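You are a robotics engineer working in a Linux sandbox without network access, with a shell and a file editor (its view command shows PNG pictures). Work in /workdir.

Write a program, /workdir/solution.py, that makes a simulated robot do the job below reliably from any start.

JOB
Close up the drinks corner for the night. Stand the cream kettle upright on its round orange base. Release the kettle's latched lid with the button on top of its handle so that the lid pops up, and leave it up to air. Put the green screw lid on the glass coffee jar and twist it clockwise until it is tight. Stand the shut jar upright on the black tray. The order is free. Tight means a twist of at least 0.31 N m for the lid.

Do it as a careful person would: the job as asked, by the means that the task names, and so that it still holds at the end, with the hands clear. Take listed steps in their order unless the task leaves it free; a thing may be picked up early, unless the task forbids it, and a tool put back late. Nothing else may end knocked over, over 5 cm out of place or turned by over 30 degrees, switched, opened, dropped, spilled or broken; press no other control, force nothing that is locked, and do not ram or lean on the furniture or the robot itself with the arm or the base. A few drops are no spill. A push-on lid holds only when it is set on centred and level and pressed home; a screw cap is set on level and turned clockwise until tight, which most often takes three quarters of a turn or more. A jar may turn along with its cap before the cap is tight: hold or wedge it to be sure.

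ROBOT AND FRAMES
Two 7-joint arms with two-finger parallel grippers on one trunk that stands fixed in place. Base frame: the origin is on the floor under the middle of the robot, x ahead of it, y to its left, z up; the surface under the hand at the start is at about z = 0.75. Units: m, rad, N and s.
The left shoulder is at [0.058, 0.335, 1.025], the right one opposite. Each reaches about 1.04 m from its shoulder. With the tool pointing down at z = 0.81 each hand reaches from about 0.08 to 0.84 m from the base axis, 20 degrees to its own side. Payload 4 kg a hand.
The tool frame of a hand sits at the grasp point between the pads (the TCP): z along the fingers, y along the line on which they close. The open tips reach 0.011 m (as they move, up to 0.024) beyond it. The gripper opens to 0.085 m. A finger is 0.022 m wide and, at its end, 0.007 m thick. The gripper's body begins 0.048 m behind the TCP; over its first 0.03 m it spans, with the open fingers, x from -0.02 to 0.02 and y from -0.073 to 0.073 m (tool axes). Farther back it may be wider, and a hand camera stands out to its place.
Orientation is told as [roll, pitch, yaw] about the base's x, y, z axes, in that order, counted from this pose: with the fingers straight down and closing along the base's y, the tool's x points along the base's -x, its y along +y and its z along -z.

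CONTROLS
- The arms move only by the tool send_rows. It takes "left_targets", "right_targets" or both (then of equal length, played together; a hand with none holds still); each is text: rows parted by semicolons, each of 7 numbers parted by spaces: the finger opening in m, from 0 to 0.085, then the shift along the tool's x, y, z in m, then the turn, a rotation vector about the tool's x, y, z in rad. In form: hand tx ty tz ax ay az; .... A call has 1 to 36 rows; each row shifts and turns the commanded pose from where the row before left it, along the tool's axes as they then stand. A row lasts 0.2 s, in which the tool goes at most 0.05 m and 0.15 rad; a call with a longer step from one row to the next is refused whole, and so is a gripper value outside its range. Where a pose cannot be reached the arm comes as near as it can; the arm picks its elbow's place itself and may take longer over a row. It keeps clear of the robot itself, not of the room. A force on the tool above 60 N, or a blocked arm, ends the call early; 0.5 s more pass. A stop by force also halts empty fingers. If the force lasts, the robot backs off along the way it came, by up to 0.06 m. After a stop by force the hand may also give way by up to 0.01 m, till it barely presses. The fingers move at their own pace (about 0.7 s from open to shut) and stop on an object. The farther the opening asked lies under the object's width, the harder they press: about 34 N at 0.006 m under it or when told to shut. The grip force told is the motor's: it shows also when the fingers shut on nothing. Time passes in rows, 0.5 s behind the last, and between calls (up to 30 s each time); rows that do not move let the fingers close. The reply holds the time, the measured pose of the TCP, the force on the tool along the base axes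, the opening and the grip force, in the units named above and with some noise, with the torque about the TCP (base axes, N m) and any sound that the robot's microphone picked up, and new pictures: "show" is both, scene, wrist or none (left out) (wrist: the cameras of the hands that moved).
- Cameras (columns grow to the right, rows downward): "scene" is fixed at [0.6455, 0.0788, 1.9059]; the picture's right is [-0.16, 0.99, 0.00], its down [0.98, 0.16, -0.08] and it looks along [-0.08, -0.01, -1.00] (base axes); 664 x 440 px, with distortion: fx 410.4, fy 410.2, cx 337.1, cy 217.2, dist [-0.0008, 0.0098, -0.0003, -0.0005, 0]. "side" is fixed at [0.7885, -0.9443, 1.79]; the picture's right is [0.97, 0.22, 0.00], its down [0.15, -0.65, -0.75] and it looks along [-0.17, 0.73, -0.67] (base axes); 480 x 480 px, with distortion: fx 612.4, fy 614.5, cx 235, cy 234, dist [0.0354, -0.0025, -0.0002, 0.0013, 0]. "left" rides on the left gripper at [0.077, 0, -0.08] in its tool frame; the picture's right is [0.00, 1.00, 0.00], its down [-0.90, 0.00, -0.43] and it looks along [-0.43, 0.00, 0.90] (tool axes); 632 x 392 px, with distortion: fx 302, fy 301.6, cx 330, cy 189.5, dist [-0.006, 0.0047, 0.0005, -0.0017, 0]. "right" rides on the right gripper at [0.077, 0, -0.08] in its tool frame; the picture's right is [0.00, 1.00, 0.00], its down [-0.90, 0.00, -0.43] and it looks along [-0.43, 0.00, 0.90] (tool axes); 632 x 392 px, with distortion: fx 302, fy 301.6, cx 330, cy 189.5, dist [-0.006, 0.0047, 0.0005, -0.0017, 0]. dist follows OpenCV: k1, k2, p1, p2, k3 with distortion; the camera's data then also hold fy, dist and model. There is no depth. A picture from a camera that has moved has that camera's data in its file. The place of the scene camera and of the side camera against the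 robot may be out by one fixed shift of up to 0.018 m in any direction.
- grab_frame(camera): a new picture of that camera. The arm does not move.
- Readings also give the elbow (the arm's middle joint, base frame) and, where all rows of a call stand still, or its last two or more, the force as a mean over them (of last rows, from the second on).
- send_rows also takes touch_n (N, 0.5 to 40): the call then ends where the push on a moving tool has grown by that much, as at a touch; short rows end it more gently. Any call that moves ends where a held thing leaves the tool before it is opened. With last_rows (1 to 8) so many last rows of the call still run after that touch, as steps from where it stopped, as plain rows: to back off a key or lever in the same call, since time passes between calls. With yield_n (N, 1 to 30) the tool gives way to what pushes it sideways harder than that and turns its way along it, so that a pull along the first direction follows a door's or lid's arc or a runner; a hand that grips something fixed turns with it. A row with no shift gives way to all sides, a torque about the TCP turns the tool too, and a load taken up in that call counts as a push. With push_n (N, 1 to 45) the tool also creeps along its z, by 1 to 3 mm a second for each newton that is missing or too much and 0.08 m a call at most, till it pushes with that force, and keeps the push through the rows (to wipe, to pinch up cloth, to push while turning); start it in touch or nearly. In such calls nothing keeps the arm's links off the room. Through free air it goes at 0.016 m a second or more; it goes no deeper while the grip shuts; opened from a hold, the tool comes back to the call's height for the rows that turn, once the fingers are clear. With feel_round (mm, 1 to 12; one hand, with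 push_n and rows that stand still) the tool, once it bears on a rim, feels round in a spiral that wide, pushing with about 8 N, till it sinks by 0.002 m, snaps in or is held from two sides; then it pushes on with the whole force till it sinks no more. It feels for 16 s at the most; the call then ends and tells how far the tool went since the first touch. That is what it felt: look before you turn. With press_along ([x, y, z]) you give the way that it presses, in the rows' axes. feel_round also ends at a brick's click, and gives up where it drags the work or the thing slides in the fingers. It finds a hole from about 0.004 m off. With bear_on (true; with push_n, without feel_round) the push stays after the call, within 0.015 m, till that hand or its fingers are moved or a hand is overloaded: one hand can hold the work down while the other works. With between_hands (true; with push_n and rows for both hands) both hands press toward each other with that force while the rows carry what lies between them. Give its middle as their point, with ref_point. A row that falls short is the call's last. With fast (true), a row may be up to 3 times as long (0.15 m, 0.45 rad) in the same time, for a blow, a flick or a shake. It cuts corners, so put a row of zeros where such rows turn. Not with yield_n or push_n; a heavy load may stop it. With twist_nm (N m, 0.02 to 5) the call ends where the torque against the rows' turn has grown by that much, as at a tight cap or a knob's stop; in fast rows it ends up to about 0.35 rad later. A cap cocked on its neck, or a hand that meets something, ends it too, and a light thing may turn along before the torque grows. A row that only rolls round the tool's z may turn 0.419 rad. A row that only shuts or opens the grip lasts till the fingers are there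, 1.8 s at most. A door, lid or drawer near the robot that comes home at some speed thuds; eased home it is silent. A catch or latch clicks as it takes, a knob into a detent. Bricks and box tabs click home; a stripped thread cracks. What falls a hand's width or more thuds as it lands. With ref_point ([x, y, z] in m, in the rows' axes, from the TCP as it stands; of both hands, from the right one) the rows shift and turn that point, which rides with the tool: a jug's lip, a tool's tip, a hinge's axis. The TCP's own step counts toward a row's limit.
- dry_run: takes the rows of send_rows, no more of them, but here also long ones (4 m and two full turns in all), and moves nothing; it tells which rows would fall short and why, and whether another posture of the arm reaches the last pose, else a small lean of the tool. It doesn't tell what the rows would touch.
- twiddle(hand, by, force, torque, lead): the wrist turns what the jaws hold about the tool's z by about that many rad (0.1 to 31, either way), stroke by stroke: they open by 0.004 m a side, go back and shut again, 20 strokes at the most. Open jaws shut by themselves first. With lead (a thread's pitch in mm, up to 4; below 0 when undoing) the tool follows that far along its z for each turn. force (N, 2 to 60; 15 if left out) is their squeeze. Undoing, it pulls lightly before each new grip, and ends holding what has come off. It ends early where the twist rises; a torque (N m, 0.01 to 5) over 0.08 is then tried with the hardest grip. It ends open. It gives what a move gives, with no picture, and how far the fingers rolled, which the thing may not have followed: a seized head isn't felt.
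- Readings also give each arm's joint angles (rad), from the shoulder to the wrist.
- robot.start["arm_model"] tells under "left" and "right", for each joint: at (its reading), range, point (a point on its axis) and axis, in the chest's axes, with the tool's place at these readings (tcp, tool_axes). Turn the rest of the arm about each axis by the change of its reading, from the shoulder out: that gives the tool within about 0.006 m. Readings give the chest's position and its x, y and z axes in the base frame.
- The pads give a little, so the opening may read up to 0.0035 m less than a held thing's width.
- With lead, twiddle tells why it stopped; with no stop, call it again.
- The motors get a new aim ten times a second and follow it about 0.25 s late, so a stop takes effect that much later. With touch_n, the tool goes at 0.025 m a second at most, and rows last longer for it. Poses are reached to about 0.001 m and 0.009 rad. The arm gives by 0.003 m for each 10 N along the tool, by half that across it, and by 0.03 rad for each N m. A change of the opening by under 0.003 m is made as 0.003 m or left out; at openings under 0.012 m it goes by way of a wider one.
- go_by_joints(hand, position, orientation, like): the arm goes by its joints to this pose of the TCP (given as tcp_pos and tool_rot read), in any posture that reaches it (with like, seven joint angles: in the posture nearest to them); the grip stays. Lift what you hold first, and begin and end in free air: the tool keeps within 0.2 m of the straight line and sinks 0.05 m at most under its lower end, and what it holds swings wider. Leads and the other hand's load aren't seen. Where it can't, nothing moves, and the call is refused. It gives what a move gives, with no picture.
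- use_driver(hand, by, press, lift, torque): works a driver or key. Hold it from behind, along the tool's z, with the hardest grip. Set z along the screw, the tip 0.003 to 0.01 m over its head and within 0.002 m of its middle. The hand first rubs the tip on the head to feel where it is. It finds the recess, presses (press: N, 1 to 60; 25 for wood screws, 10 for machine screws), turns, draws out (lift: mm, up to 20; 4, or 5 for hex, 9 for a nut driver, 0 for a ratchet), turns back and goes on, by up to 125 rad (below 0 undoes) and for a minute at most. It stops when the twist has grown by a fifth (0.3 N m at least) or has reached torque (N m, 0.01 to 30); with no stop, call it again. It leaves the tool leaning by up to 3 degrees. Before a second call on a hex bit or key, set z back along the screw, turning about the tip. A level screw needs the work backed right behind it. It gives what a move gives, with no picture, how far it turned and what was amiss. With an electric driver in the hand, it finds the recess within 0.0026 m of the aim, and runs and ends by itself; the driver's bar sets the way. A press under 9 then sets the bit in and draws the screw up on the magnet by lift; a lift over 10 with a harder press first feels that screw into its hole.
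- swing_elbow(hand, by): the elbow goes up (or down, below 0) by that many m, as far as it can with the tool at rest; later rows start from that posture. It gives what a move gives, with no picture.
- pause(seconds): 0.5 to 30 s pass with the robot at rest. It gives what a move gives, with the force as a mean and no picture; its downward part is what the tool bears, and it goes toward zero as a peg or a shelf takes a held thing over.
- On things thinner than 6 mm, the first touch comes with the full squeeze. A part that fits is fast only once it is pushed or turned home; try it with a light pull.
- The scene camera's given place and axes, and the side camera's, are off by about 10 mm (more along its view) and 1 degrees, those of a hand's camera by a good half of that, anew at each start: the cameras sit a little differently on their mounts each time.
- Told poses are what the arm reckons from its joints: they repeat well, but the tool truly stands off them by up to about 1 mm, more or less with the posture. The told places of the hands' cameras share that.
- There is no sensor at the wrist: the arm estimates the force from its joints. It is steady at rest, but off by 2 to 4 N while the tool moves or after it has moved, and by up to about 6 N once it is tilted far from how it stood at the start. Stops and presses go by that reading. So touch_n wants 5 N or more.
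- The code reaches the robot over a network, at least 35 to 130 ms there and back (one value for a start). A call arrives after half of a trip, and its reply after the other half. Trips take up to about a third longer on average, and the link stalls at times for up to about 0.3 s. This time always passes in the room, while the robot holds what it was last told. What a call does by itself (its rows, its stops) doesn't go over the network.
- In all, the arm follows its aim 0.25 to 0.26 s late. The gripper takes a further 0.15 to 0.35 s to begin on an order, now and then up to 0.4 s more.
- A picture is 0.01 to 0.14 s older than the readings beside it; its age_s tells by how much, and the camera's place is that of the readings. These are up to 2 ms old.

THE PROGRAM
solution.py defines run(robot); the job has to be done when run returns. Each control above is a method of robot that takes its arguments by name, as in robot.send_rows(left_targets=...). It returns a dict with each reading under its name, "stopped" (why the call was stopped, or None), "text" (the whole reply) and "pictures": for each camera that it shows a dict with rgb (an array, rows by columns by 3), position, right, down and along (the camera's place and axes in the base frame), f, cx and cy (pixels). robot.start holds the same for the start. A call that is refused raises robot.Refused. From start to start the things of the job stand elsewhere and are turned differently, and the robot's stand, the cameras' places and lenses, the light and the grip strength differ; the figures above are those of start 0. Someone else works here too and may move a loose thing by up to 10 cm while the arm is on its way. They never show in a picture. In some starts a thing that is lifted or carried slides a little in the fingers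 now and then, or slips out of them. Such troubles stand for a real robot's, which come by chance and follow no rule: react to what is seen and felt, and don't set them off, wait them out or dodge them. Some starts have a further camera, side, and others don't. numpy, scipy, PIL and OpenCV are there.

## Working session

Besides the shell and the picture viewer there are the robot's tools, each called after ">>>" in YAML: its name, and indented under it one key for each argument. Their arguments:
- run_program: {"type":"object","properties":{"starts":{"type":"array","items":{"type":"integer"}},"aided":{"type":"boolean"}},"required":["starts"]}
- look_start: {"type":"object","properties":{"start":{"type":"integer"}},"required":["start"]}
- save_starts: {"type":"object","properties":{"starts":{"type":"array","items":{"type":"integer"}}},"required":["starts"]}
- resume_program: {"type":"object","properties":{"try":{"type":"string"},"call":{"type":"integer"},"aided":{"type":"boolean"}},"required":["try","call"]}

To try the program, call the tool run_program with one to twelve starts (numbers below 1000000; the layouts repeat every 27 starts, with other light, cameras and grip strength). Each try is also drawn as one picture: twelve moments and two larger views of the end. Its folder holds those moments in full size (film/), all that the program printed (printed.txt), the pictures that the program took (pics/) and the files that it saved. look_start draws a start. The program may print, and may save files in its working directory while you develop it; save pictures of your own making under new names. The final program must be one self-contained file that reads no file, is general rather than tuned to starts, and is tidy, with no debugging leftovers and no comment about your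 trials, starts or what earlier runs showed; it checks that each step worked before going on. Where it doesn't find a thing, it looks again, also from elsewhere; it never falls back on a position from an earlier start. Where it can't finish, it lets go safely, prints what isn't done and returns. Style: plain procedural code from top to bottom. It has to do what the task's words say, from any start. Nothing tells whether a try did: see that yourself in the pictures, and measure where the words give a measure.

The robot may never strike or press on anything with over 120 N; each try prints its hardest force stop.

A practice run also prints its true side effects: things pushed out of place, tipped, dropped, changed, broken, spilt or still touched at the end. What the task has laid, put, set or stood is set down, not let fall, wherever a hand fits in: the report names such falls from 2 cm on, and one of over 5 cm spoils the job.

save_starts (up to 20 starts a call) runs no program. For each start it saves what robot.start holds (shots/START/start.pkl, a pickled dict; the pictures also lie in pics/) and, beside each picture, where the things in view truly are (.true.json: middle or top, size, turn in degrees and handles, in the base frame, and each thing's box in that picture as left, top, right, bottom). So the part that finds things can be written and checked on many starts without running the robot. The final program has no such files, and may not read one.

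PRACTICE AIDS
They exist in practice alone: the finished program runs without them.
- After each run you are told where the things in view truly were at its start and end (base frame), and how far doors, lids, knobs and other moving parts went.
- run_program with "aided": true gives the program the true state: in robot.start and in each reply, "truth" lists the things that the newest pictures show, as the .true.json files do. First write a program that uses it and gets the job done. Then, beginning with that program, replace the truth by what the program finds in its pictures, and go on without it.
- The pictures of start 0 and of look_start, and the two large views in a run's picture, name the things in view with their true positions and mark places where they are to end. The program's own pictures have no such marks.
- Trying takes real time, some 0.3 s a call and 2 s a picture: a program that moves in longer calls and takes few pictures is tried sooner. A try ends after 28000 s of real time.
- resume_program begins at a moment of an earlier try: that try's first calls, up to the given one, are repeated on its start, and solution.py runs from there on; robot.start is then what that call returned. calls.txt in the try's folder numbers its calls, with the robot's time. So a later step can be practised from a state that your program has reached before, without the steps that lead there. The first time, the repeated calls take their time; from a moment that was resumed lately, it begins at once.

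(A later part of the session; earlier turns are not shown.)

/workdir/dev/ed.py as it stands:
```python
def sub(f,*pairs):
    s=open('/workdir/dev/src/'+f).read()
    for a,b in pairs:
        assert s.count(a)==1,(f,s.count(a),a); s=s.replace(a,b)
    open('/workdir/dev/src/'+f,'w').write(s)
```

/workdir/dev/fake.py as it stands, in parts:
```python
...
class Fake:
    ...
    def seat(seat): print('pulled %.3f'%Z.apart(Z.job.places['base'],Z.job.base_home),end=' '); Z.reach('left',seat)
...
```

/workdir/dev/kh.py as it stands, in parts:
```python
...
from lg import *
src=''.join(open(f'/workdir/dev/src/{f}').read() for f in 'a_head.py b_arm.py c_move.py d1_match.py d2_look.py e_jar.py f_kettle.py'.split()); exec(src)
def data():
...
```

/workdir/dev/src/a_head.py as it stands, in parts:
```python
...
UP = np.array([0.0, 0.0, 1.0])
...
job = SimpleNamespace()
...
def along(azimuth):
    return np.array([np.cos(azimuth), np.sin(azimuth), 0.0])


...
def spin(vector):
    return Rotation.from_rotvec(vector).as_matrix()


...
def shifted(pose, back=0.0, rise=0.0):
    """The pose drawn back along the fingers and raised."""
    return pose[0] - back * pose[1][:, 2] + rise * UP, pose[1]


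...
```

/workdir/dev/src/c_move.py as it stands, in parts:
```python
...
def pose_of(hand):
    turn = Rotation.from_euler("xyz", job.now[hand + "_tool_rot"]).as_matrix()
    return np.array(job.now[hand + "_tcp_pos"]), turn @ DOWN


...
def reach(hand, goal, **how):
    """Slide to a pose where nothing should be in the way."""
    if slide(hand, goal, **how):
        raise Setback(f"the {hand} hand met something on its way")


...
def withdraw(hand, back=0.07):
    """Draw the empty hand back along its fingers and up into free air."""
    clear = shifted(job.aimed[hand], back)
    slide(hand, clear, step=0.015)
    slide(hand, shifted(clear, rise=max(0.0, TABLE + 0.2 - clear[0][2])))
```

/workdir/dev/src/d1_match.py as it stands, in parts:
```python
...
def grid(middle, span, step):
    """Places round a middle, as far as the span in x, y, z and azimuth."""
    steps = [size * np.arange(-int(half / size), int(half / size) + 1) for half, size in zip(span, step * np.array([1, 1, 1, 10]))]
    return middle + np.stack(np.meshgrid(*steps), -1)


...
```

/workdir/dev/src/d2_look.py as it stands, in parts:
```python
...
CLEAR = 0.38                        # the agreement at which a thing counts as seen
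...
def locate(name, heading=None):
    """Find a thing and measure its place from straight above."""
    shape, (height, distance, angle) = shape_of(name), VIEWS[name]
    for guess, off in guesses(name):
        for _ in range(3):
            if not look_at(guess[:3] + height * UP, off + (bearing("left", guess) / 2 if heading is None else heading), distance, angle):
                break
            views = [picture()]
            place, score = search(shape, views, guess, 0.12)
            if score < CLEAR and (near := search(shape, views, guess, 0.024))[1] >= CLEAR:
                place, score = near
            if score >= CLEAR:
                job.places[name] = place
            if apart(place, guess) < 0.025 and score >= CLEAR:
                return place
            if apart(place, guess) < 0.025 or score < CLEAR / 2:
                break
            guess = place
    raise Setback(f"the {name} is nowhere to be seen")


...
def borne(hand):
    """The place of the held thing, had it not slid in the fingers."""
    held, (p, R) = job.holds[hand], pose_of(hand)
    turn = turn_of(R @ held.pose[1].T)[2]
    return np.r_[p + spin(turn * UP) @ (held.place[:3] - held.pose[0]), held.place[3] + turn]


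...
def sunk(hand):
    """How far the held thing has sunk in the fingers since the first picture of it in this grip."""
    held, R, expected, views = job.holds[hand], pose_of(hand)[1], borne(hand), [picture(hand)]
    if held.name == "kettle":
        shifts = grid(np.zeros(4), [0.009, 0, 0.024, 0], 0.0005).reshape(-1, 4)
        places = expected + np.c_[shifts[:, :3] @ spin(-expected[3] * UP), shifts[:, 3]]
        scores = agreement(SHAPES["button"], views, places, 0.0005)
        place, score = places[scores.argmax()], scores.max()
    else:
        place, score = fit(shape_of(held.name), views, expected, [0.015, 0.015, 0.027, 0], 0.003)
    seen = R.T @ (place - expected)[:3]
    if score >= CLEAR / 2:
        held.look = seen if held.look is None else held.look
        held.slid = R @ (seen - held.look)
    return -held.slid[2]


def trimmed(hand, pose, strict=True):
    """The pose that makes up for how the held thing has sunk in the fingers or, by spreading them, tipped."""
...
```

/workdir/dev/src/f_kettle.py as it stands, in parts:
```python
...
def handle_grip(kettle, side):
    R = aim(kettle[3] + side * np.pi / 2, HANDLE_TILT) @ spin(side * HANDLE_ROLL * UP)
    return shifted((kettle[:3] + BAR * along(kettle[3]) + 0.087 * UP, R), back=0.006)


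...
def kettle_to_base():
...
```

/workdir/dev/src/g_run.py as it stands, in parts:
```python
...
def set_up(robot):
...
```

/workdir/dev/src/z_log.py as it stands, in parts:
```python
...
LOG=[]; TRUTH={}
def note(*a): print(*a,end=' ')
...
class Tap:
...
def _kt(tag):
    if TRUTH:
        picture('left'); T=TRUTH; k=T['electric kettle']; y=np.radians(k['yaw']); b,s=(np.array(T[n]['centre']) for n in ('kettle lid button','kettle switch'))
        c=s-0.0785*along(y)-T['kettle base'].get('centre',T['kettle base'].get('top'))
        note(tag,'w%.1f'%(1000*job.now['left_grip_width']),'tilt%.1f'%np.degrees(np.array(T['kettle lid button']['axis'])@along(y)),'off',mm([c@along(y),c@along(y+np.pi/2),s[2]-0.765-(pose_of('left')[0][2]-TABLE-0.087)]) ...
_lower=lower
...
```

View /workdir/tmp/v.png

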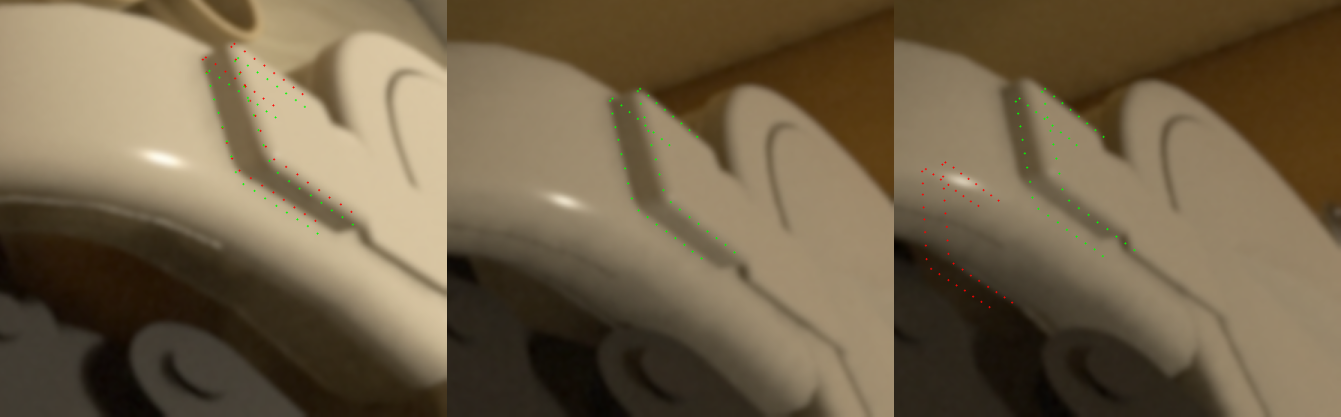

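```bash
cd /workdir; python - <<'E'
import sys; sys.path.insert(0,'dev')
from ed import sub
sub('d2_look.py',('''        shifts = grid(np.zeros(4), [0.009, 0, 0.024, 0], 0.0005).reshape(-1, 4)
        places = expected + np.c_[shifts[:, :3] @ spin(-expected[3] * UP), shifts[:, 3]]
''','''        shifts = grid(np.zeros(4), [0.016, 0, 0.02, 0], 0.0005).reshape(-1, 4)
        places = expected + np.c_[shifts[:, :3] @ spin(-expected[3] * UP) + held.slid[2] * UP, shifts[:, 3]]
'''),('''    if score >= CLEAR / 2:
        held.look''','''    if score >= CLEAR:
        held.look'''))
sub('f_kettle.py',('0.087 * UP, R)','0.079 * UP, R)'))
sub('z_log.py',('TABLE-0.087','TABLE-0.079'))
E
cat > dev/src/z_exp.py <<'E'

def seat_kettle(seat):
    yaw=borne('left')[3]
    for a,b in ((0,0),(10,10),(-12,0),(0,14),(6,0),(0,-6),(0,0)):
        off=(a*along(yaw)+b*along(yaw+np.pi/2))/1000
        seated=trimmed('left',(seat[0]+off,seat[1])); above=shifted(seated,rise=0.021); reach('left',above,step=0.005); _kt('K'); print()
        for i in range(16):
            reach('left',shifted(job.aimed['left'],rise=-0.002)); lag=pose_of('left')[0][2]-job.aimed['left'][0][2]
            note('%.0f:%.1f/%.0f/%.0f'%(1000*(job.aimed['left'][0][2]-seated[0][2]),1000*lag,job.now['left_wrist_force'][2],1000*job.now['left_grip_width']))
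            if lag>0.005: break
        print(); reach('left',above,step=0.005)
    raise SystemExit
def run(robot):
    robot=Tap(robot); set_up(robot)
    job.opening['left']=job.now['left_grip_width']; job.mount=np.array(MOUNT); job.places={k:np.array(v) for k,v in PLACES.items()}; job.capped=True
    withdraw('left')
    try: kettle_to_base()
    except SystemExit: pass
    finally: pickle.dump(LOG,open('log.pkl','wb'))
MOUNT=[-0.00123,-0.00709,0.00727,0.00034,0.00196,-0.00133]
PLACES={'lid':[0.471,0.25,0.75,0],'jar':[0.4325,-0.2575,0.755,0],'tray':[0.4325,-0.256,0.75,-1.363],'base':[0.913,0.456,0.75,0],'kettle':[0.656,0.1585,0.75,1.1725]}
E
dev/mk.sh z_log.py z_exp.py
```

```text
(no output)
```

>>> resume_program:
  try: "028_start129"
  call: 152
  aided: true

```text
start 129: the program crashed; ended at 427 s after 87 calls; force stops 0; side effects: kettle is still touched; picture: runs/032_start129/film.png
truly, at the start (base frame, m): electric kettle middle [0.661, 0.173, 0.824], turned 67.0 degrees; kettle base top [0.912, 0.455, 0.766], turned -90.0 degrees; kettle lid middle [0.655, 0.158, 0.896], turned to 0.0 degrees (shut 0.0, open 80.0); coffee jar middle [0.361, 0.202, 0.804], turned 127.0 degrees; tea tray top [0.432, -0.257, 0.755], turned 102.0 degrees; desk light switch rocker middle [0.18, 0.534, 1.143], turned to 7.0 degrees (shut -7.0, open 7.0); kettle lid button middle [0.683, 0.225, 0.898], slid to -0.0 (shut 0.0, open 0.003); lid middle [0.47, 0.25, 0.763], turned -90.0 degrees; mobile phone middle [0.663, 0.379, 0.755], turned -84.0 degrees
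truly, at the end (base frame, m): electric kettle middle [0.887, 0.468, 0.84], turned 150.0 degrees; kettle base top [0.902, 0.458, 0.766], turned -91.0 degrees; kettle lid middle [0.901, 0.46, 0.912], turned to 0.0 degrees (shut 0.0, open 80.0); coffee jar middle [0.433, -0.257, 0.809], turned 122.0 degrees; tea tray top [0.432, -0.257, 0.755], turned 102.0 degrees; kettle lid button middle [0.838, 0.496, 0.914], slid to -0.0 (shut 0.0, open 0.003); kettle switch middle [0.833, 0.499, 0.781], turned to 0.0 degrees (shut 0.0, open 14.0); earbud case lid middle [0.782, 0.446, 0.77], turned to -0.0 degrees (shut 0.0, open 100.0); kettle cord middle [0.838, 0.516, 0.753]; lipstick middle [0.824, 0.453, 0.755], turned -74.0 degrees; earbud case middle [0.782, 0.446, 0.757], turned -66.0 degrees; kettle base middle [0.902, 0.458, 0.765], turned -91.0 degrees; mobile phone middle [0.663, 0.379, 0.755], turned -84.0 degrees; water bottle middle [1.05, 0.473, 0.839], turned -52.0 degrees; bottle cap middle [1.05, 0.473, 0.924], turned -52.0 degrees; kettle plug middle [1.034, 0.416, 0.761], turned -118.0 degrees
truly, parts that move: kettle lid turns from 0 (shut) to 80 (open) degrees: 0 at the start, 0 to 0 on the way, 0 at the end; desk light switch rocker turns from -7 (shut) to 7 (open) degrees: 7 at the start, 7 to 7 on the way, 7 at the end; kettle lid button slides from 0 (shut) to 3 (open) mm: -0 at the start, -0 to -0 on the way, -0 at the end; kettle switch turns from 0 (shut) to 14 (open) degrees: -0 at the start, -0 to -0 on the way, 0 at the end; earbud case lid turns from 0 (shut) to 100 (open) degrees: -0 at the start, -0 to -0 on the way, -0 at the end
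K w33.3 tilt-0.5 off [0,-4,-5] 
19:0.4/-11/33 17:0.1/-12/33 15:0.3/-12/33 13:0.3/-12/33 11:-0.3/-11/33 9:0.5/-11/33 7:1.3/-9/33 5:-1.4/-11/33 3:0.4/-10/33 1:1.2/-9/33 -1:3.1/-6/33 -3:5.0/-5/33 
K w33.3 tilt-0.5 off [9,6,-5] 
19:-0.1/-11/33 17:0.8/-11/33 15:0.4/-10/33 13:0.0/-10/33 11:0.4/-11/33 9:1.5/-10/33 7:2.9/-7/33 5:3.4/-6/32 3:7.5/-2/34 
Traceback (most recent call last):
  File "solution.py", line 1367, in run
    try: kettle_to_base()
         ~~~~~~~~~~~~~~^^
  File "solution.py", line 1159, in kettle_to_base
    seat_kettle(poses[-1])
    ~~~~~~~~~~~^^^^^^^^^^^
  File "solution.py", line 1361, in seat_kettle
    print(); reach('left',above,step=0.005)
             ~~~~~^^^^^^^^^^^^^^^^^^^^^^^^^
  File "solution.py", line 277, in reach
    raise Setback(f"the {hand} hand met something on its way")
<run_path>.Setback: the left hand met something on its way
```

```bash
cd /workdir; ls; ls dev dev/src; wc -l dev/src/*; cat dev/mk.sh
```

```text
dev
mont.py
pics
runs
shots
solution.py
start0
summ.py
tmp
dev:
e1.py
e10.py
e11.py
e12.py
e13.py
e14.py
e2.py
e3.py
e4.py
e5.py
e6.py
e7.py
e8.py
e9.py
ed.py
fake.py
grav.py
grav2.py
grav3.py
grav4.py
kg.py
kh.py
kh2.py
kh3.py
kh4.py
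kin.py
kin2.py
kt.py
kt2.py
lay.py
lg.py
lib0.py
lib1.py
mk.sh
sh.py
show.py
showlog.py
src
src_v1
t1.py
t2.py
tops.py
vis.py
vt.py

dev/src:
a_head.py
b_arm.py
c_move.py
d1_match.py
d2_look.py
e_jar.py
f_kettle.py
g_run.py
z_exp.py
z_log.py
z_truth.py
   98 dev/src/a_head.py
  149 dev/src/b_arm.py
  133 dev/src/c_move.py
  153 dev/src/d1_match.py
  181 dev/src/d2_look.py
  206 dev/src/e_jar.py
  282 dev/src/f_kettle.py
   79 dev/src/g_run.py
   21 dev/src/z_exp.py
   69 dev/src/z_log.py
   74 dev/src/z_truth.py
 1445 total
#!/bin/bash
# usage: mk.sh [extra files in dev/src]
cd /workdir/dev/src; cat [a-g]*_*.py "$@" > /workdir/solution.py
```

```bash
cd /workdir; cat dev/src/a_head.py dev/src/c_move.py
```

```text
"""Close up the drinks corner: screw the coffee jar shut and stand it on the tray,
then stand the kettle on its base and pop its lid.

A thing's place is [x, y, z of its foot, azimuth]; a pose of a hand is (position, axes).
"""
from contextlib import suppress
from types import SimpleNamespace

import cv2
import numpy as np
from scipy.ndimage import maximum_filter
from scipy.optimize import least_squares
from scipy.spatial.transform import Rotation

TABLE = 0.75
CLUTTER = 0.08                      # height of the small things that stand about

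LID_RADIUS, LID_HEIGHT = 0.0265, 0.026
JAR_RADIUS, JAR_HEIGHT, SHUT_HEIGHT = 0.032, 0.108, 0.112
TRAY_HALF, TRAY_FLOOR, TRAY_RIM = np.array([0.161, 0.112]), 0.005, 0.021
BASE_RADIUS, BASE_HEIGHT, PLUG_HEIGHT = 0.069, 0.016, 0.013
KETTLE_RADIUS, KETTLE_HEIGHT, KETTLE_WEIGHT = 0.062, 0.147, 14.0
BAR, BAR_THICK = 0.0955, 0.0143     # the handle's upright bar: from the kettle's axis, thickness
BUTTON, BUTTON_HEIGHT = 0.075, 0.150
WIDTHS = {"lid": (0.047, 0.058), "jar": (0.055, 0.072), "kettle": (0.028, 0.043)}     # of the fingers on it

TIGHT = 0.65                        # N m put on the lid, well over the 0.31 asked
SHOULDER_LIMIT = 34.3               # N m that the shoulder still lifts, as shoulder_torque reckons
OPEN, PAD_WIDTH = 0.085, 0.022
CAMERA = np.array([0.077, 0.0, -0.08])
FINGERS_ROW = 225                   # below this row the fingers show in a hand camera's picture
UP = np.array([0.0, 0.0, 1.0])
DOWN = np.diag([-1.0, 1.0, -1.0])
REST = {"left": np.array([0.3, 0.3, 0, 1.2, 0, 1.4, 0]), "right": np.array([-0.4, 0.3, 0, 1.4, 0, 1.3, 0])}
JOINT_COST = np.array([0.3, 0.3, 0.25, 0.3, 0.15, 0.2, 0.1])
OTHER = {"left": "right", "right": "left"}

job = SimpleNamespace()


class Setback(Exception):
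    """A step did not work and has to be begun afresh."""


# ---------------------------------------------------------------- geometry

def unit(v):
    return v / np.linalg.norm(v, axis=-1, keepdims=True)


def along(azimuth):
    return np.array([np.cos(azimuth), np.sin(azimuth), 0.0])


def wrap(angle):
    return (angle + np.pi) % (2 * np.pi) - np.pi


def spin(vector):
    return Rotation.from_rotvec(vector).as_matrix()


def turn_of(R):
    return Rotation.from_matrix(R).as_rotvec()


def apart(a, b):
    """Level distance between two places."""
    return float(np.hypot(a[0] - b[0], a[1] - b[1]))


def bearing(hand, place):
    shoulder = job.arms[hand].shoulder
    return np.arctan2(place[1] - shoulder[1], place[0] - shoulder[0])


def aim(heading, tilt=0.0):
    """Tool axes: the fingers lean by tilt degrees from straight down toward heading, camera on top."""
    return spin(heading * UP) @ spin([0.0, -np.radians(tilt), 0.0]) @ DOWN @ spin(np.pi * UP)


def shifted(pose, back=0.0, rise=0.0):
    """The pose drawn back along the fingers and raised."""
    return pose[0] - back * pose[1][:, 2] + rise * UP, pose[1]


def between(a, b, step, turn):
    """Poses in even steps from a (left out) to b."""
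    twist = turn_of(a[1].T @ b[1])
    n = int(np.ceil(max(np.linalg.norm(b[0] - a[0]) / step, np.linalg.norm(twist) / turn, 1)))
    return [(a[0] + (b[0] - a[0]) * i / n, a[1] @ spin(twist * i / n)) for i in range(1, n + 1)]


def through(*poses):
    """The poses with enough others between them to be followed joint by joint."""
    return [poses[0]] + [pose for a, b in zip(poses, poses[1:]) for pose in between(a, b, 0.05, 0.22)]


# ---------------------------------------------------------------- moving

def pose_of(hand):
    turn = Rotation.from_euler("xyz", job.now[hand + "_tool_rot"]).as_matrix()
    return np.array(job.now[hand + "_tcp_pos"]), turn @ DOWN


def joints(hand):
    return np.array(job.now[hand + "_joint angles"])


def send(hand, rows, **guards):
    text = "; ".join(" ".join(f"{v:.5f}" for v in (job.opening[hand], *row)) for row in rows)
    job.now = job.robot.send_rows(**{hand + "_targets": text}, **guards)
    return bool(job.now["stopped"])


def slide(hand, goal, step=0.02, turn=0.1, **guards):
    """Move the tool straight to a pose; tell whether something stopped it."""
    poses = [job.aimed[hand]] + between(job.aimed[hand], goal, step, turn)
    rows = [(*(a[1].T @ (b[0] - a[0])), *turn_of(a[1].T @ b[1])) for a, b in zip(poses, poses[1:])]
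    stopped = any(send(hand, rows[i:i + 36], **guards) for i in range(0, len(rows), 36))
    job.aimed[hand] = pose_of(hand) if stopped or "push_n" in guards else goal
    return stopped


def reach(hand, goal, **how):
    """Slide to a pose where nothing should be in the way."""
    if slide(hand, goal, **how):
        raise Setback(f"the {hand} hand met something on its way")


def grip(hand, opening):
    """Set the fingers, wait till they rest and return their width."""
    job.opening[hand], width = opening, np.inf
    for rows in (6, 1, 1, 1):
        send(hand, np.zeros((rows, 6)))
        before, width = width, job.now[hand + "_grip_width"]
        if abs(width - before) < 0.0007 or abs(width - opening) < 0.001:
            break
    return width


def by_joints(hand, q, pose=None):
    if pose is None:
        pose = tuple(v[0] for v in chain(job.arms[hand], q)[:2])
    if job.holds[hand]:
        job.holds[hand].trail.append((joints(hand), job.aimed[hand]))
    angles = Rotation.from_matrix(pose[1] @ DOWN).as_euler("xyz")
    try:
        job.now = job.robot.go_by_joints(hand=hand, position=pose[0].tolist(), orientation=angles.tolist(), like=q.tolist())
    except job.robot.Refused:
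        if np.abs(q - joints(hand)).max() > 0.7:
            raise
        return reach(hand, pose)
    arrived = not job.now["stopped"] and np.linalg.norm(pose_of(hand)[0] - pose[0]) < 0.008
    job.aimed[hand] = pose if arrived else pose_of(hand)
    if not arrived:
        raise Setback(f"the {hand} arm did not get where it was sent")


def nearest_first(hand, found):
    return [way for _, way in sorted(found, key=lambda f: f[0] + np.linalg.norm(JOINT_COST * (f[1][0] - joints(hand))))]


def free_path(hand, goal):
    """Postures that lead to a goal through free air: straight, or else by way of one posture to the side."""
    arm, here, opening = job.arms[hand], joints(hand), job.opening[hand]
    least = min(0.01, clearance(hand, np.array([here, goal]), opening, at_work=False).min() - 0.003)
    scatter = job.random.normal(size=(400, 7)) * np.linspace(0, 0.8, 400)[:, None]
    for vias in np.split(((here + goal) / 2 + scatter).clip(arm.range[:, 0] + 0.15, arm.range[:, 1] - 0.15), 20):
        fine = np.concatenate([np.linspace(here, vias, 20), np.linspace(vias, goal, 20)])
        free = clearance(hand, fine.reshape(-1, 7), opening, at_work=False).reshape(40, -1).min(0) > least
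        for via in vias[free & (vias[:, 3] > 0.4) & (vias[:, 1] > 0.1)]:
            stops = [here, goal] if np.allclose(via, (here + goal) / 2) else [here, via, goal]
            return [q for a, b in zip(stops, stops[1:])
                    for q in np.linspace(a, b, int(np.abs(JOINT_COST * (b - a)).max() / 0.25) + 2)[1:]]
    return None


def travel(hand, pose, found):
    """Go through free air to the pose at which the routes found begin; return the route that was taken up."""
    for way in nearest_first(hand, found)[:6]:
        if path := free_path(hand, way[0]):
            with suppress(job.robot.Refused):
                for q in path[:-1]:
                    by_joints(hand, q)
                by_joints(hand, way[0], pose)
                return way
    raise Setback(f"the {hand} arm finds no free way")


def approach(hand, poses, **conditions):
    """Go to the first of the poses, in a posture from which the arm can go on through the rest; return that route."""
    return travel(hand, poses[0], routes(hand, poses, **conditions))


def go_on(hand, way, poses):
    for q, pose in zip(way, poses):
        by_joints(hand, q, pose)


def rest(hand):
    travel(hand, None, [(0.0, [REST[hand]])] * 3)


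def carry(hand, poses, then, **conditions):
    """Take a held thing from the first of the poses, where it is, through the others."""
    poses = poses[:1] * 3 + poses
    ways = [way for _, way in routes(hand, poses + then, **conditions) if np.abs(way[0] - joints(hand)).max() < 0.3]
    if not ways:
        raise Setback(f"the {hand} arm can't go on from its posture")
    for q, pose in zip(ways[0], poses):
        if pose is not poses[0] or np.abs(q - joints(hand)).max() > 0.2:
            by_joints(hand, q, trimmed(hand, pose))


def lower(hand, most, lag=0.0025):
    """Lower a held thing in short steps till the hand stays behind its aim; tell whether it did."""
    for _ in range(int(most / 0.003)):
        reach(hand, shifted(job.aimed[hand], rise=-0.003))
        if pose_of(hand)[0][2] - job.aimed[hand][0][2] > lag:
            return True
    return False


def withdraw(hand, back=0.07):
    """Draw the empty hand back along its fingers and up into free air."""
    clear = shifted(job.aimed[hand], back)
    slide(hand, clear, step=0.015)
    slide(hand, shifted(clear, rise=max(0.0, TABLE + 0.2 - clear[0][2])))
```

```bash
cd /workdir; cat dev/src/f_kettle.py dev/src/g_run.py
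```

```text
# ---------------------------------------------------------------- the kettle

# The fingers take the handle's upright bar from the side, one through the loop. The hand is rolled so that
# the inner finger bears high on the bar and the outer one low: that lever keeps the full kettle level.
HANDLE_TILT, HANDLE_ROLL = 68, np.radians(36)
HANDLE_WIDTH = (BAR_THICK + PAD_WIDTH * np.sin(HANDLE_ROLL)) / np.cos(HANDLE_ROLL)
HANDLE_LEVER = PAD_WIDTH + HANDLE_WIDTH * np.tan(HANDLE_ROLL)      # the fingers' spread for each radian of roll
CARRY = TABLE + BASE_HEIGHT + PLUG_HEIGHT + 0.015
PULL_LIMIT = 0.04                   # how far the base may be drawn toward the robot


def on_tips(spot, R):
    """The pose in which the lowest corner of the shut fingers is at a spot."""
    return spot - R @ [-PAD_WIDTH / 2, 0, 0.0245], R


def handle_grip(kettle, side):
    R = aim(kettle[3] + side * np.pi / 2, HANDLE_TILT) @ spin(side * HANDLE_ROLL * UP)
    return shifted((kettle[:3] + BAR * along(kettle[3]) + 0.079 * UP, R), back=0.006)


def handle_approach(kettle, side):
    grip_pose = handle_grip(kettle, side)
    return [shifted(grip_pose, 0.07, 0.09), shifted(grip_pose, 0.07, 0.045), shifted(grip_pose, 0.07), grip_pose]


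def kettle_conditions(side):
    p, R = handle_grip(np.zeros(4), side)
    load = SimpleNamespace(weight=KETTLE_WEIGHT, radius=KETTLE_RADIUS, middle=R.T @ (0.06 * UP - p))
    return dict(opening=HANDLE_WIDTH, load=load, past=["kettle"])


def carry_poses(kettle, goal, side):
    """Lift, turn on the spot, go in a bow that keeps the handle from the things beside it, and lower."""
    begin = wrap(kettle[3] + side * np.pi / 2) - side * np.pi / 2
    places = [np.r_[kettle[:2], CARRY, a] for a in np.linspace(begin, goal[3], int(abs(goal[3] - begin) / 0.2) + 2)]
    way = goal[:2] - kettle[:2]
    bow = np.array([0.3 * way[0], min(way[1], 0.1)])
    for t in np.linspace(0, 1, int(np.linalg.norm(way) / 0.045) + 2)[1:]:
        places.append(np.r_[kettle[:2] + 2 * t * (1 - t) * bow + t * t * way, CARRY, goal[3]])
    return [handle_grip(place, side) for place in places + [goal]]


def seat_choices(base, side, most):
    """The least pull on the base that lets the shoulder bear the kettle there, and the places it then has."""
    for pull in np.arange(0, most + 0.001, 0.01):
        spot = base[:3] - pull * along(bearing("left", base)) + BASE_HEIGHT * UP
        headings = bearing("left", base) + np.radians(np.arange(-20, 21, 8) + (40 if side < 0 else -4))
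        goals = [np.r_[spot, heading - side * np.pi / 2] for heading in headings]
        rated = [(found[0][0], i) for i, goal in enumerate(goals)
                 if (found := routes("left", [handle_grip(goal, side)], **kettle_conditions(side)))]
        if rated:
            return pull, [goals[i] for _, i in sorted(rated)]
    return None, []


def carry_plan(kettle, seats):
    """The easiest (strain, side, pull, goal) for carrying the kettle from a place; None if there is none."""
    plans = []
    for side, (pull, goals) in seats.items():
        if goals and routes("left", handle_approach(kettle, side), **kettle_conditions(side)):
            for goal in goals[:3]:
                poses = handle_approach(kettle, side) + carry_poses(kettle, goal, side)
                if found := routes("left", poses, **kettle_conditions(side)):
                    plans.append((found[0][0] + 60 * pull, side, pull, goal))
                    break
    return min(plans, key=lambda plan: plan[0], default=None)


def turn_kettle(kettle, seats):
    """Pinch the handle from behind and slide the kettle round on the table to where it can be lifted."""
    def pinch(place, tilt, roll):
        return place[:3] + BAR * along(place[3]) + (0.122 - 0.0005 * tilt) * UP, aim(place[3] + np.pi, tilt) @ spin(roll * UP)

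    moves = [(pull, np.radians(angle)) for pull in (0, 0.06, 0.12, 0.18) for angle in range(-120, 121, 20)]
    for pull, angle in sorted(moves, key=lambda move: 10 * move[0] + abs(move[1]))[1:]:
        goal = kettle + np.r_[-pull * along(bearing("left", kettle)), angle]
        plan = carry_plan(goal, seats)
        if not plan or plan[0] - 60 * plan[2] > 1.5:
            continue
        places = [kettle + t * (goal - kettle) for t in np.linspace(0, 1, int(max(pull / 0.03, abs(angle) / 0.15)) + 2)]
        choices = [(0.01 * abs(tilt - 30), [shifted(pinch(kettle, tilt, roll), 0.07, rise) for rise in (0.04, 0)]
                    + [pinch(place, tilt, roll) for place in places])
                   for tilt, roll in ((45, 0), (25, 0), (0, 0), (0, np.pi), (-20, np.pi))]
        if poses := easiest("left", choices, opening=0.05, past=["kettle"]):
            break
    else:
        raise Setback("the kettle stands where it can't be taken")
    grip("left", 0.05)
    approach("left", poses, opening=0.05, past=["kettle"])
    confirm("kettle")
    reach("left", poses[1])
    reach("left", poses[2], step=0.01, touch_n=15)
    if grip("left", 0.0) < 0.012:
        raise Setback("the fingers missed the handle")
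    for pose in poses[3:]:
        reach("left", pose, step=0.008, turn=0.04)
    job.places["kettle"] = goal
    grip("left", 0.05)
    withdraw("left")


def pull_base(base, pull):
    """Draw the base a little toward the shoulder by its centre plug."""
    toward = -pull * along(bearing("left", base))

    def pinch(place, R):
        return place[:3] + (BASE_HEIGHT + 0.0015) * UP - R @ [-PAD_WIDTH / 2, 0, 0.0232], R

    choices = []
    for tilt in (38, 45, 55):
        for off in (0.0, -0.25, 0.25, -0.5, 0.5):
            p, R = pinch(base, aim(bearing("left", base) + off, tilt))
            choices.append((0.5 * abs(off) + 0.02 * abs(tilt - 45), [(p + rise * UP, R) for rise in (0.16, 0.11, 0.06, 0.0)] + [(p + toward, R)]))
    poses = easiest("left", choices, opening=0.055)
    if poses is None:
        raise Setback("the base lies out of reach")
    grip("left", 0.055)
    go_on("left", approach("left", poses, opening=0.055)[1:3], poses[1:3])
    confirm("base")
    p, R = poses[3]
    reach("left", (p + 0.015 * UP, R))
    slide("left", (p, R), step=0.004, touch_n=8)
    if grip("left", 0.0) > 0.01:
        reach("left", (job.aimed["left"][0] + toward, R), step=0.004)
        job.places["base"] = base + np.r_[toward, 0]
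    grip("left", 0.055)
    reach("left", shifted(job.aimed["left"], rise=0.17))


def cord_on(base):
    """The innermost point of a grey cord that the picture from above shows on the base's top; None if that is bare."""
    points, colours = rings(base[:3] + (BASE_HEIGHT + 0.003) * UP, np.arange(0.028, KETTLE_RADIUS, 0.002))
    colours = colours - np.median(colours, (0, 1))
    covered = (colours[..., 0] < -0.2) & (colours @ [1, 0, -1] < -0.4)
    if covered.sum() < 15:
        return None
    return points[covered][:5].mean(0)


def sweep_base(base, cord):
    """Push the cord outward off the base with the shut fingertips, held as steep as the arm's reach allows."""
    outward = unit((cord - base[:3]) * [1, 1, 0])
    begin, end = (base[:3] + radius * outward + BASE_HEIGHT * UP for radius in (apart(cord, base) - 0.013, BASE_RADIUS + 0.012))
    choices = []
    for tilt in (10, 18, 26, 34, 42):
        for off in (0.0, -0.5, 0.5):
            R = aim(bearing("left", base) + off, tilt)
            choices.append((0.04 * tilt + 0.3 * abs(off), [on_tips(spot, R) for spot in (begin + 0.14 * UP, begin + 0.07 * UP, begin, end)]))
    poses = easiest("left", choices, opening=0.0)
    if poses is None:
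        raise Setback("the cord on the base is out of reach")
    grip("left", 0.0)
    go_on("left", approach("left", poses, opening=0.0)[1:2], poses[1:2])
    confirm("base")
    reach("left", shifted(poses[2], rise=0.007))
    lower("left", 0.018, lag=0.0015)
    rise = pose_of("left")[0][2] - poses[2][0][2] + 0.0015
    reach("left", shifted(poses[2], rise=rise))
    slide("left", shifted(poses[3], rise=rise), step=0.004, touch_n=15)
    reach("left", shifted(job.aimed["left"], rise=0.17))


def take_kettle(kettle, side, onward):
    """Close the left hand on the handle and lift the kettle to the first of the onward poses."""
    poses = handle_approach(kettle, side)
    grip("left", OPEN)
    way = approach("left", poses + onward, **kettle_conditions(side))
    confirm("kettle")
    go_on("left", way[1:3], poses[1:3])
    grip("left", HANDLE_WIDTH + 0.009)
    reach("left", shifted(poses[3], 0.045), step=0.01)
    reach("left", poses[3], step=0.005, touch_n=12)
    grip("left", HANDLE_WIDTH - 0.0025)
    hold("left", "kettle")
    sunk("left")
    idle = job.now["left_wrist_force"][2]
    reach("left", onward[0], step=0.005)
    if idle - job.now["left_wrist_force"][2] < KETTLE_WEIGHT / 3:
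        raise Setback("the kettle did not come up with the hand")


def seat_kettle(seat):
    """Rest the kettle on top of the base's plug, off centre, and then seek the spot where it sinks down over it."""
    offsets = [-0.014 * along(bearing("left", seat[0])), np.zeros(3)]
    offsets += [r * along(a + r * 50) for r, n in ((0.006, 6), (0.011, 10)) for a in np.arange(n) * 2 * np.pi / n]
    on_plug, lowest = -np.inf, (np.inf, None)
    while offsets:
        offset = offsets.pop(0)
        seated = trimmed("left", (seat[0] + offset, seat[1]))
        above = shifted(seated, rise=max(on_plug, PLUG_HEIGHT) + 0.007)
        reach("left", above, step=0.005)
        touched = lower("left", 0.036)
        height = pose_of("left")[0][2] - seated[0][2]
        on_plug, lowest = max(on_plug, height), min(lowest, (height, offset), key=lambda tried: tried[0])
        if touched and on_plug - 0.018 < height < on_plug - 0.0095:
            return
        reach("left", above, step=0.005)
        if not touched or not 0.003 < on_plug < height + 0.018:
            break
        if lowest[0] < on_plug - 0.0095:
            offsets, lowest = [lowest[1], *offsets], (np.inf, None)
    raise Setback("the kettle did not sink onto its base")


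def unhook():
    """Let the kettle's whole weight down, open the fingers and draw them out of the handle."""
    lower("left", 0.012, lag=0.005)
    free = shifted(pose_of("left"), rise=-np.clip(sunk("left"), 0, 0.015))
    job.holds["left"] = None
    grip("left", job.now["left_grip_width"] + 0.009)
    slide("left", free, step=0.005)
    withdraw("left")


def kettle_to_base():
    for turn in range(7):
        kettle = locate("kettle")
        base = job.places["base"] if kettle[2] > TABLE else locate("base")
        if turn < 3 and kettle[2] == TABLE and (cord := cord_on(base)) is not None:
            sweep_base(base, cord)
            continue
        job.base_home = base if job.base_home is None else job.base_home
        job.arms["left"].room = max(job.arms["left"].room, base[1] + BASE_RADIUS + 0.005)
        seats = {side: seat_choices(base, side, PULL_LIMIT - apart(base, job.base_home)) for side in (1, -1)}
        plan = carry_plan(kettle, seats)
        if plan is None:
            turn_kettle(kettle, seats)
        elif plan[2] > 0:
            pull_base(base, min(plan[2] + 0.005, PULL_LIMIT - apart(base, job.base_home)))
        else:
            break
    else:
        raise Setback("the arm can't carry the kettle as far as its base")
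    _, side, _, goal = plan
    poses = carry_poses(kettle, goal, side)
    take_kettle(kettle, side, poses)
    carry("left", poses[:-1], poses[-1:], **kettle_conditions(side))
    seat_kettle(poses[-1])
    job.places["kettle"] = goal
    unhook()
    if apart(locate("kettle"), base) > 0.012:
        raise Setback("the kettle stands askew on its base")
    print("The kettle stands on its base.")


def lid_is_up(kettle):
    """Whether the picture from above shows a dark inner wall and bluish water within the kettle's rim."""
    water, wall, rim = rings(kettle[:3] + 0.144 * UP, (0.03, 0.041, 0.0485))[1]
    return np.median((rim - wall)[:, 0]) + np.median((water - rim) @ [-1, 0, 1]) > 0.22


def press_button(kettle):
    """Press the button from beside the handle, clear of the lid's swing, and back off."""
    button, choices = kettle[:3] + BUTTON * along(kettle[3]) + BUTTON_HEIGHT * UP, []
    for side in (1, -1):
        for off in (0.0, 0.35):
            for tilt in (35, 45, 55, 65):
                pose = on_tips(button, aim(kettle[3] + side * (np.pi / 2 + off), tilt))
                choices.append((0.02 * abs(tilt - 45) + off, [shifted(pose, 0.05, 0.04), shifted(pose, rise=0.015), pose]))
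    poses = easiest("left", choices, opening=0.0, past=["kettle"])
    if poses is None:
        raise Setback("the lid's button is out of reach")
    grip("left", 0.0)
    approach("left", poses, opening=0.0, past=["kettle"])
    confirm("kettle")
    reach("left", shifted(poses[2], rise=0.008), step=0.015)
    slide("left", shifted(poses[2], rise=-0.01), step=0.002, touch_n=8)
    away = poses[2][0] + 0.03 * UP + 0.02 * along(kettle[3]), poses[2][1]
    slide("left", away, step=0.01)
    slide("left", shifted(away, 0.1, 0.03))


def pop_lid():
    if not lid_is_up(kettle := locate("kettle")):
        press_button(kettle)
    job.lid_room = True
    if not lid_is_up(locate("kettle")):
        raise Setback("the kettle's lid stayed down")
    print("The kettle's lid is up.")


# ---------------------------------------------------------------- the job

def set_up(robot):
    job.robot, job.now, job.random = robot, robot.start, np.random.default_rng(0)
    job.arms = {hand: model_arm(robot.start, hand) for hand in OTHER}
    job.aimed = {hand: pose_of(hand) for hand in OTHER}
    job.opening, job.holds = dict.fromkeys(OTHER, OPEN), dict.fromkeys(OTHER)
    job.places, job.mount, job.surveys = {}, np.zeros(6), 0
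    job.capped, job.lid_room, job.base_home = False, False, None


def retrace(hand):
    """Take the held thing back the way it came, to just over where it stood."""
    held = job.holds[hand]
    if held.trail:
        slide(hand, shifted(job.aimed[hand], rise=max(0.0, held.trail[-1][1][0][2] - job.aimed[hand][0][2])), step=0.01)
        for q, pose in held.trail[::-1]:
            by_joints(hand, q, trimmed(hand, pose, strict=False))
    if job.aimed[hand][0][2] > held.pose[0][2] + 0.005:
        reach(hand, trimmed(hand, shifted(held.pose, rise=0.015), strict=False), step=0.01)


def let_go(hand):
    """Set down what the hand holds, if possible where it was taken, and draw the hand back."""
    with suppress(Setback, job.robot.Refused):
        if job.holds[hand]:
            retrace(hand)
    with suppress(Setback):
        if held := job.holds[hand]:
            lower(hand, job.aimed[hand][0][2] - held.pose[0][2] + 0.025)
            if held.name == "kettle":
                return unhook()
    job.holds[hand] = None
    grip(hand, min(OPEN, job.now[hand + "_grip_width"] + (0.02 if hand == "right" else 0.012)))
    if job.aimed[hand][0][2] < TABLE + 0.19:
        withdraw(hand)


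def clear_hands():
    """Set down what the hands hold and bring them into free air."""
    if job.holds["left"] and job.holds["left"].name == "lid":
        slide("left", shifted(job.aimed["left"], rise=max(0.0, TABLE + 0.2 - job.aimed["left"][0][2])))
    else:
        let_go("left")
    let_go("right")
    with suppress(Setback):
        rest("right")
    if job.holds["left"]:
        let_go("left")


def attempt(step):
    """Do a step, afresh after each setback; tell whether it got done."""
    for _ in range(5):
        try:
            step()
            return True
        except (Setback, job.robot.Refused) as trouble:
            print(f"Setback: {trouble}.")
            clear_hands()
    return False


def run(robot):
    set_up(robot)
    attempt(lambda: rest("right"))
    if not attempt(take_stock):
        print("Not done: the whole job.")
        return
    attempt(calibrate)
    shut = attempt(close_jar)
    done = {"screwing the lid tight on the jar": shut,
            "standing the shut jar on the tray": shut and attempt(jar_to_tray),
            "standing the kettle on its base": attempt(kettle_to_base),
            "popping the kettle's lid": attempt(pop_lid)}
    attempt(lambda: rest("left"))
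    for what, is_done in done.items():
        if not is_done:
            print(f"Not done: {what}.")
```

```bash
cd /workdir; cat dev/src/d2_look.py
```

```text
# ---------------------------------------------------------------- looking

# Height of the spot to look at, distance, and angle of the line of sight from the fingers.
VIEWS = {"lid": (LID_HEIGHT, 0.26, 0.28), "jar": (JAR_HEIGHT, 0.26, 0.19), "tray": (0.0, 0.5, 0.28),
         "base": (BASE_HEIGHT, 0.3, 0.28), "kettle": (KETTLE_HEIGHT, 0.27, 0.28)}
# Spots and headings from which the views together cover the table within reach.
SURVEY = [(0.40, 0.15, 0.0), (0.50, -0.08, -1.3), (0.52, 0.22, -1.3), (0.55, 0.08, -0.3), (0.68, 0.18, 0.0), (0.88, 0.28, 0.0)]
CLEAR = 0.38                        # the agreement at which a thing counts as seen


def picture(hand="left"):
    job.view = view_of(job.robot.grab_frame(camera=hand)["pictures"][hand], job.mount * (hand == "left"))
    return job.view


def rings(middle, radii):
    """Points on level circles round a middle, and the logarithms of their colours in the latest picture."""
    points = middle + np.array([[radius * along(a) for a in np.arange(0, 6.25, 0.1)] for radius in radii])
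    return points, sample(job.view.colours, pixels(job.view, points))


def shape_of(name):
    return "shut jar" if name == "jar" and job.capped else name


def view_pose(spot, heading, tilt, distance, angle=0.28):
    """The pose from which the hand's camera sees a spot clear of the fingers."""
    R = aim(heading, tilt)
    return spot - R @ (CAMERA + distance * np.array([-np.sin(angle), 0, np.cos(angle)])), R


def go_to_look(pose):
    try:
        travel("left", pose, [route for route in routes("left", [pose], job.opening["left"]) if route[0] < 1.0])
    except Setback:
        return False
    return True


def look_at(spot, heading, distance, angle=0.28):
    """Bring the left camera over a spot, as nearly straight above it as the arm manages; tell whether it got there."""
    return any(go_to_look(view_pose(spot, heading + off, np.degrees(angle) + lean, distance, angle))
               for lean in (0, 12, 24, 36) for off in (0.0, 0.5, -0.5))


def survey():
    """Views of the whole table, each time from somewhat other places."""
    job.surveys += 1
    shifts = job.random.normal(size=(len(SURVEY), 3)) * [0.04, 0.04, 0.3] * (job.surveys > 1)
    return [picture() for x, y, heading in SURVEY + shifts if look_at(np.array([x, y, TABLE]), heading, 0.5)]


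def guesses(name):
    """Where to look for a thing, and from how far round: where it was, and then wherever a new survey suggests."""
    yield job.places[name], 0.0
    yield job.places[name], 0.9
    for place in candidates(shape_of(name), survey()):
        yield place, 0.0


def locate(name, heading=None):
    """Find a thing and measure its place from straight above."""
    shape, (height, distance, angle) = shape_of(name), VIEWS[name]
    for guess, off in guesses(name):
        for _ in range(3):
            if not look_at(guess[:3] + height * UP, off + (bearing("left", guess) / 2 if heading is None else heading), distance, angle):
                break
            views = [picture()]
            place, score = search(shape, views, guess, 0.12)
            if score < CLEAR and (near := search(shape, views, guess, 0.024))[1] >= CLEAR:
                place, score = near
            if score >= CLEAR:
                job.places[name] = place
            if apart(place, guess) < 0.025 and score >= CLEAR:
                return place
            if apart(place, guess) < 0.025 or score < CLEAR / 2:
                break
            guess = place
    raise Setback(f"the {name} is nowhere to be seen")


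def glance(name):
    """Take one more look at a thing that the other arm may be hiding; if so, it keeps the place last measured."""
    known, (height, distance, angle) = job.places[name], VIEWS[name]
    if look_at(known[:3] + height * UP, bearing("left", known) / 2, distance, angle):
        place, score = search(name, [picture()], known, 0.12)
        if score >= CLEAR:
            job.places[name] = place
    return job.places[name]


def confirm(name):
    """Make sure, from where the hand is, that a thing still stands where it was measured."""
    known = job.places[name]
    place, score = fit(shape_of(name), [picture()], known, [0.025, 0.025, 0, 0.25 * (name == "kettle")])
    if score < CLEAR / 2 or apart(place, known) > 0.01 or abs(place[3] - known[3]) > 0.13:
        raise Setback(f"the {name} is no longer where it was")


def calibrate():
    """Look at the lid from all round to learn how the left camera sits on its mount."""
    locate("jar")
    for _ in range(3):
        job.mount = np.zeros(6)
        lid, views, lids = locate("lid"), [], []
        for heading, tilt, distance, angle in ((-70, 16, 0.27, 0.28), (-30, 8, 0.18, 0.4), (0, 10, 0.38, 0.1), (20, 40, 0.3, 0.28),
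                                               (70, 8, 0.18, 0.4), (90, 11, 0.3, 0.19), (110, 16, 0.27, 0.28)):
            if go_to_look(view_pose(lid[:3] + LID_HEIGHT * UP, np.radians(heading), tilt, distance, angle)):
                view = picture()
                place, score = search("lid", [view], lid, 0.024)
                if score >= CLEAR:
                    views.append(view)
                    lids.append(place)
        if len(views) >= 4:
            job.mount, misfit = mount_error(views, lids)
            if misfit < 3:
                return
    job.mount = np.zeros(6)


def take_stock():
    """Find all five things; one that is not found here is looked for again when its turn comes."""
    views = survey()
    if not views:
        raise Setback("the camera can't be brought over the table")
    for name in VIEWS:
        job.places[name], _ = search(name, views, candidates(name, views)[0], 0.016)


# ---------------------------------------------------------------- things in the hand

def hold(hand, name):
    """Note how a thing sits in the fingers that have just closed on it."""
    job.holds[hand] = SimpleNamespace(name=name, place=job.places[name], pose=pose_of(hand), trail=[], look=None, slid=np.zeros(3))


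def borne(hand):
    """The place of the held thing, had it not slid in the fingers."""
    held, (p, R) = job.holds[hand], pose_of(hand)
    turn = turn_of(R @ held.pose[1].T)[2]
    return np.r_[p + spin(turn * UP) @ (held.place[:3] - held.pose[0]), held.place[3] + turn]


def check_grip(hand, strict=True):
    """Make sure that the hand still has its thing and, if strict, that this sits in the fingers as it should."""
    name, width = job.holds[hand].name, job.now[hand + "_grip_width"]
    slack = job.now[hand + "_grasp_force"] < 5 and job.now[hand + "_wrist_force"][2] > -KETTLE_WEIGHT / 2
    if slack or width < 0.008:
        job.places[name], job.holds[hand] = np.r_[borne(hand)[:2], TABLE, borne(hand)[3]], None
        raise Setback(f"the {name} is not between the fingers")
    if strict and not WIDTHS[name][0] < width < WIDTHS[name][1]:
        raise Setback(f"the {name} sits askew in the fingers")


def sunk(hand):
    """How far the held thing has sunk in the fingers since the first picture of it in this grip."""
    held, R, expected, views = job.holds[hand], pose_of(hand)[1], borne(hand), [picture(hand)]
    if held.name == "kettle":
        shifts = grid(np.zeros(4), [0.016, 0, 0.02, 0], 0.0005).reshape(-1, 4)
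        places = expected + np.c_[shifts[:, :3] @ spin(-expected[3] * UP) + held.slid[2] * UP, shifts[:, 3]]
        scores = agreement(SHAPES["button"], views, places, 0.0005)
        place, score = places[scores.argmax()], scores.max()
    else:
        place, score = fit(shape_of(held.name), views, expected, [0.015, 0.015, 0.027, 0], 0.003)
    seen = R.T @ (place - expected)[:3]
    if score >= CLEAR:
        held.look = seen if held.look is None else held.look
        held.slid = R @ (seen - held.look)
    return -held.slid[2]


def trimmed(hand, pose, strict=True):
    """The pose that makes up for how the held thing has sunk in the fingers or, by spreading them, tipped."""
    check_grip(hand, strict)
    p, R = shifted(pose, rise=sunk(hand))
    if job.holds[hand].name == "kettle":
        tipped = (job.now[hand + "_grip_width"] - HANDLE_WIDTH + 0.001) / HANDLE_LEVER
        R = R @ spin(-np.sign(R[2, 1]) * tipped * UP)
    return p, R
```

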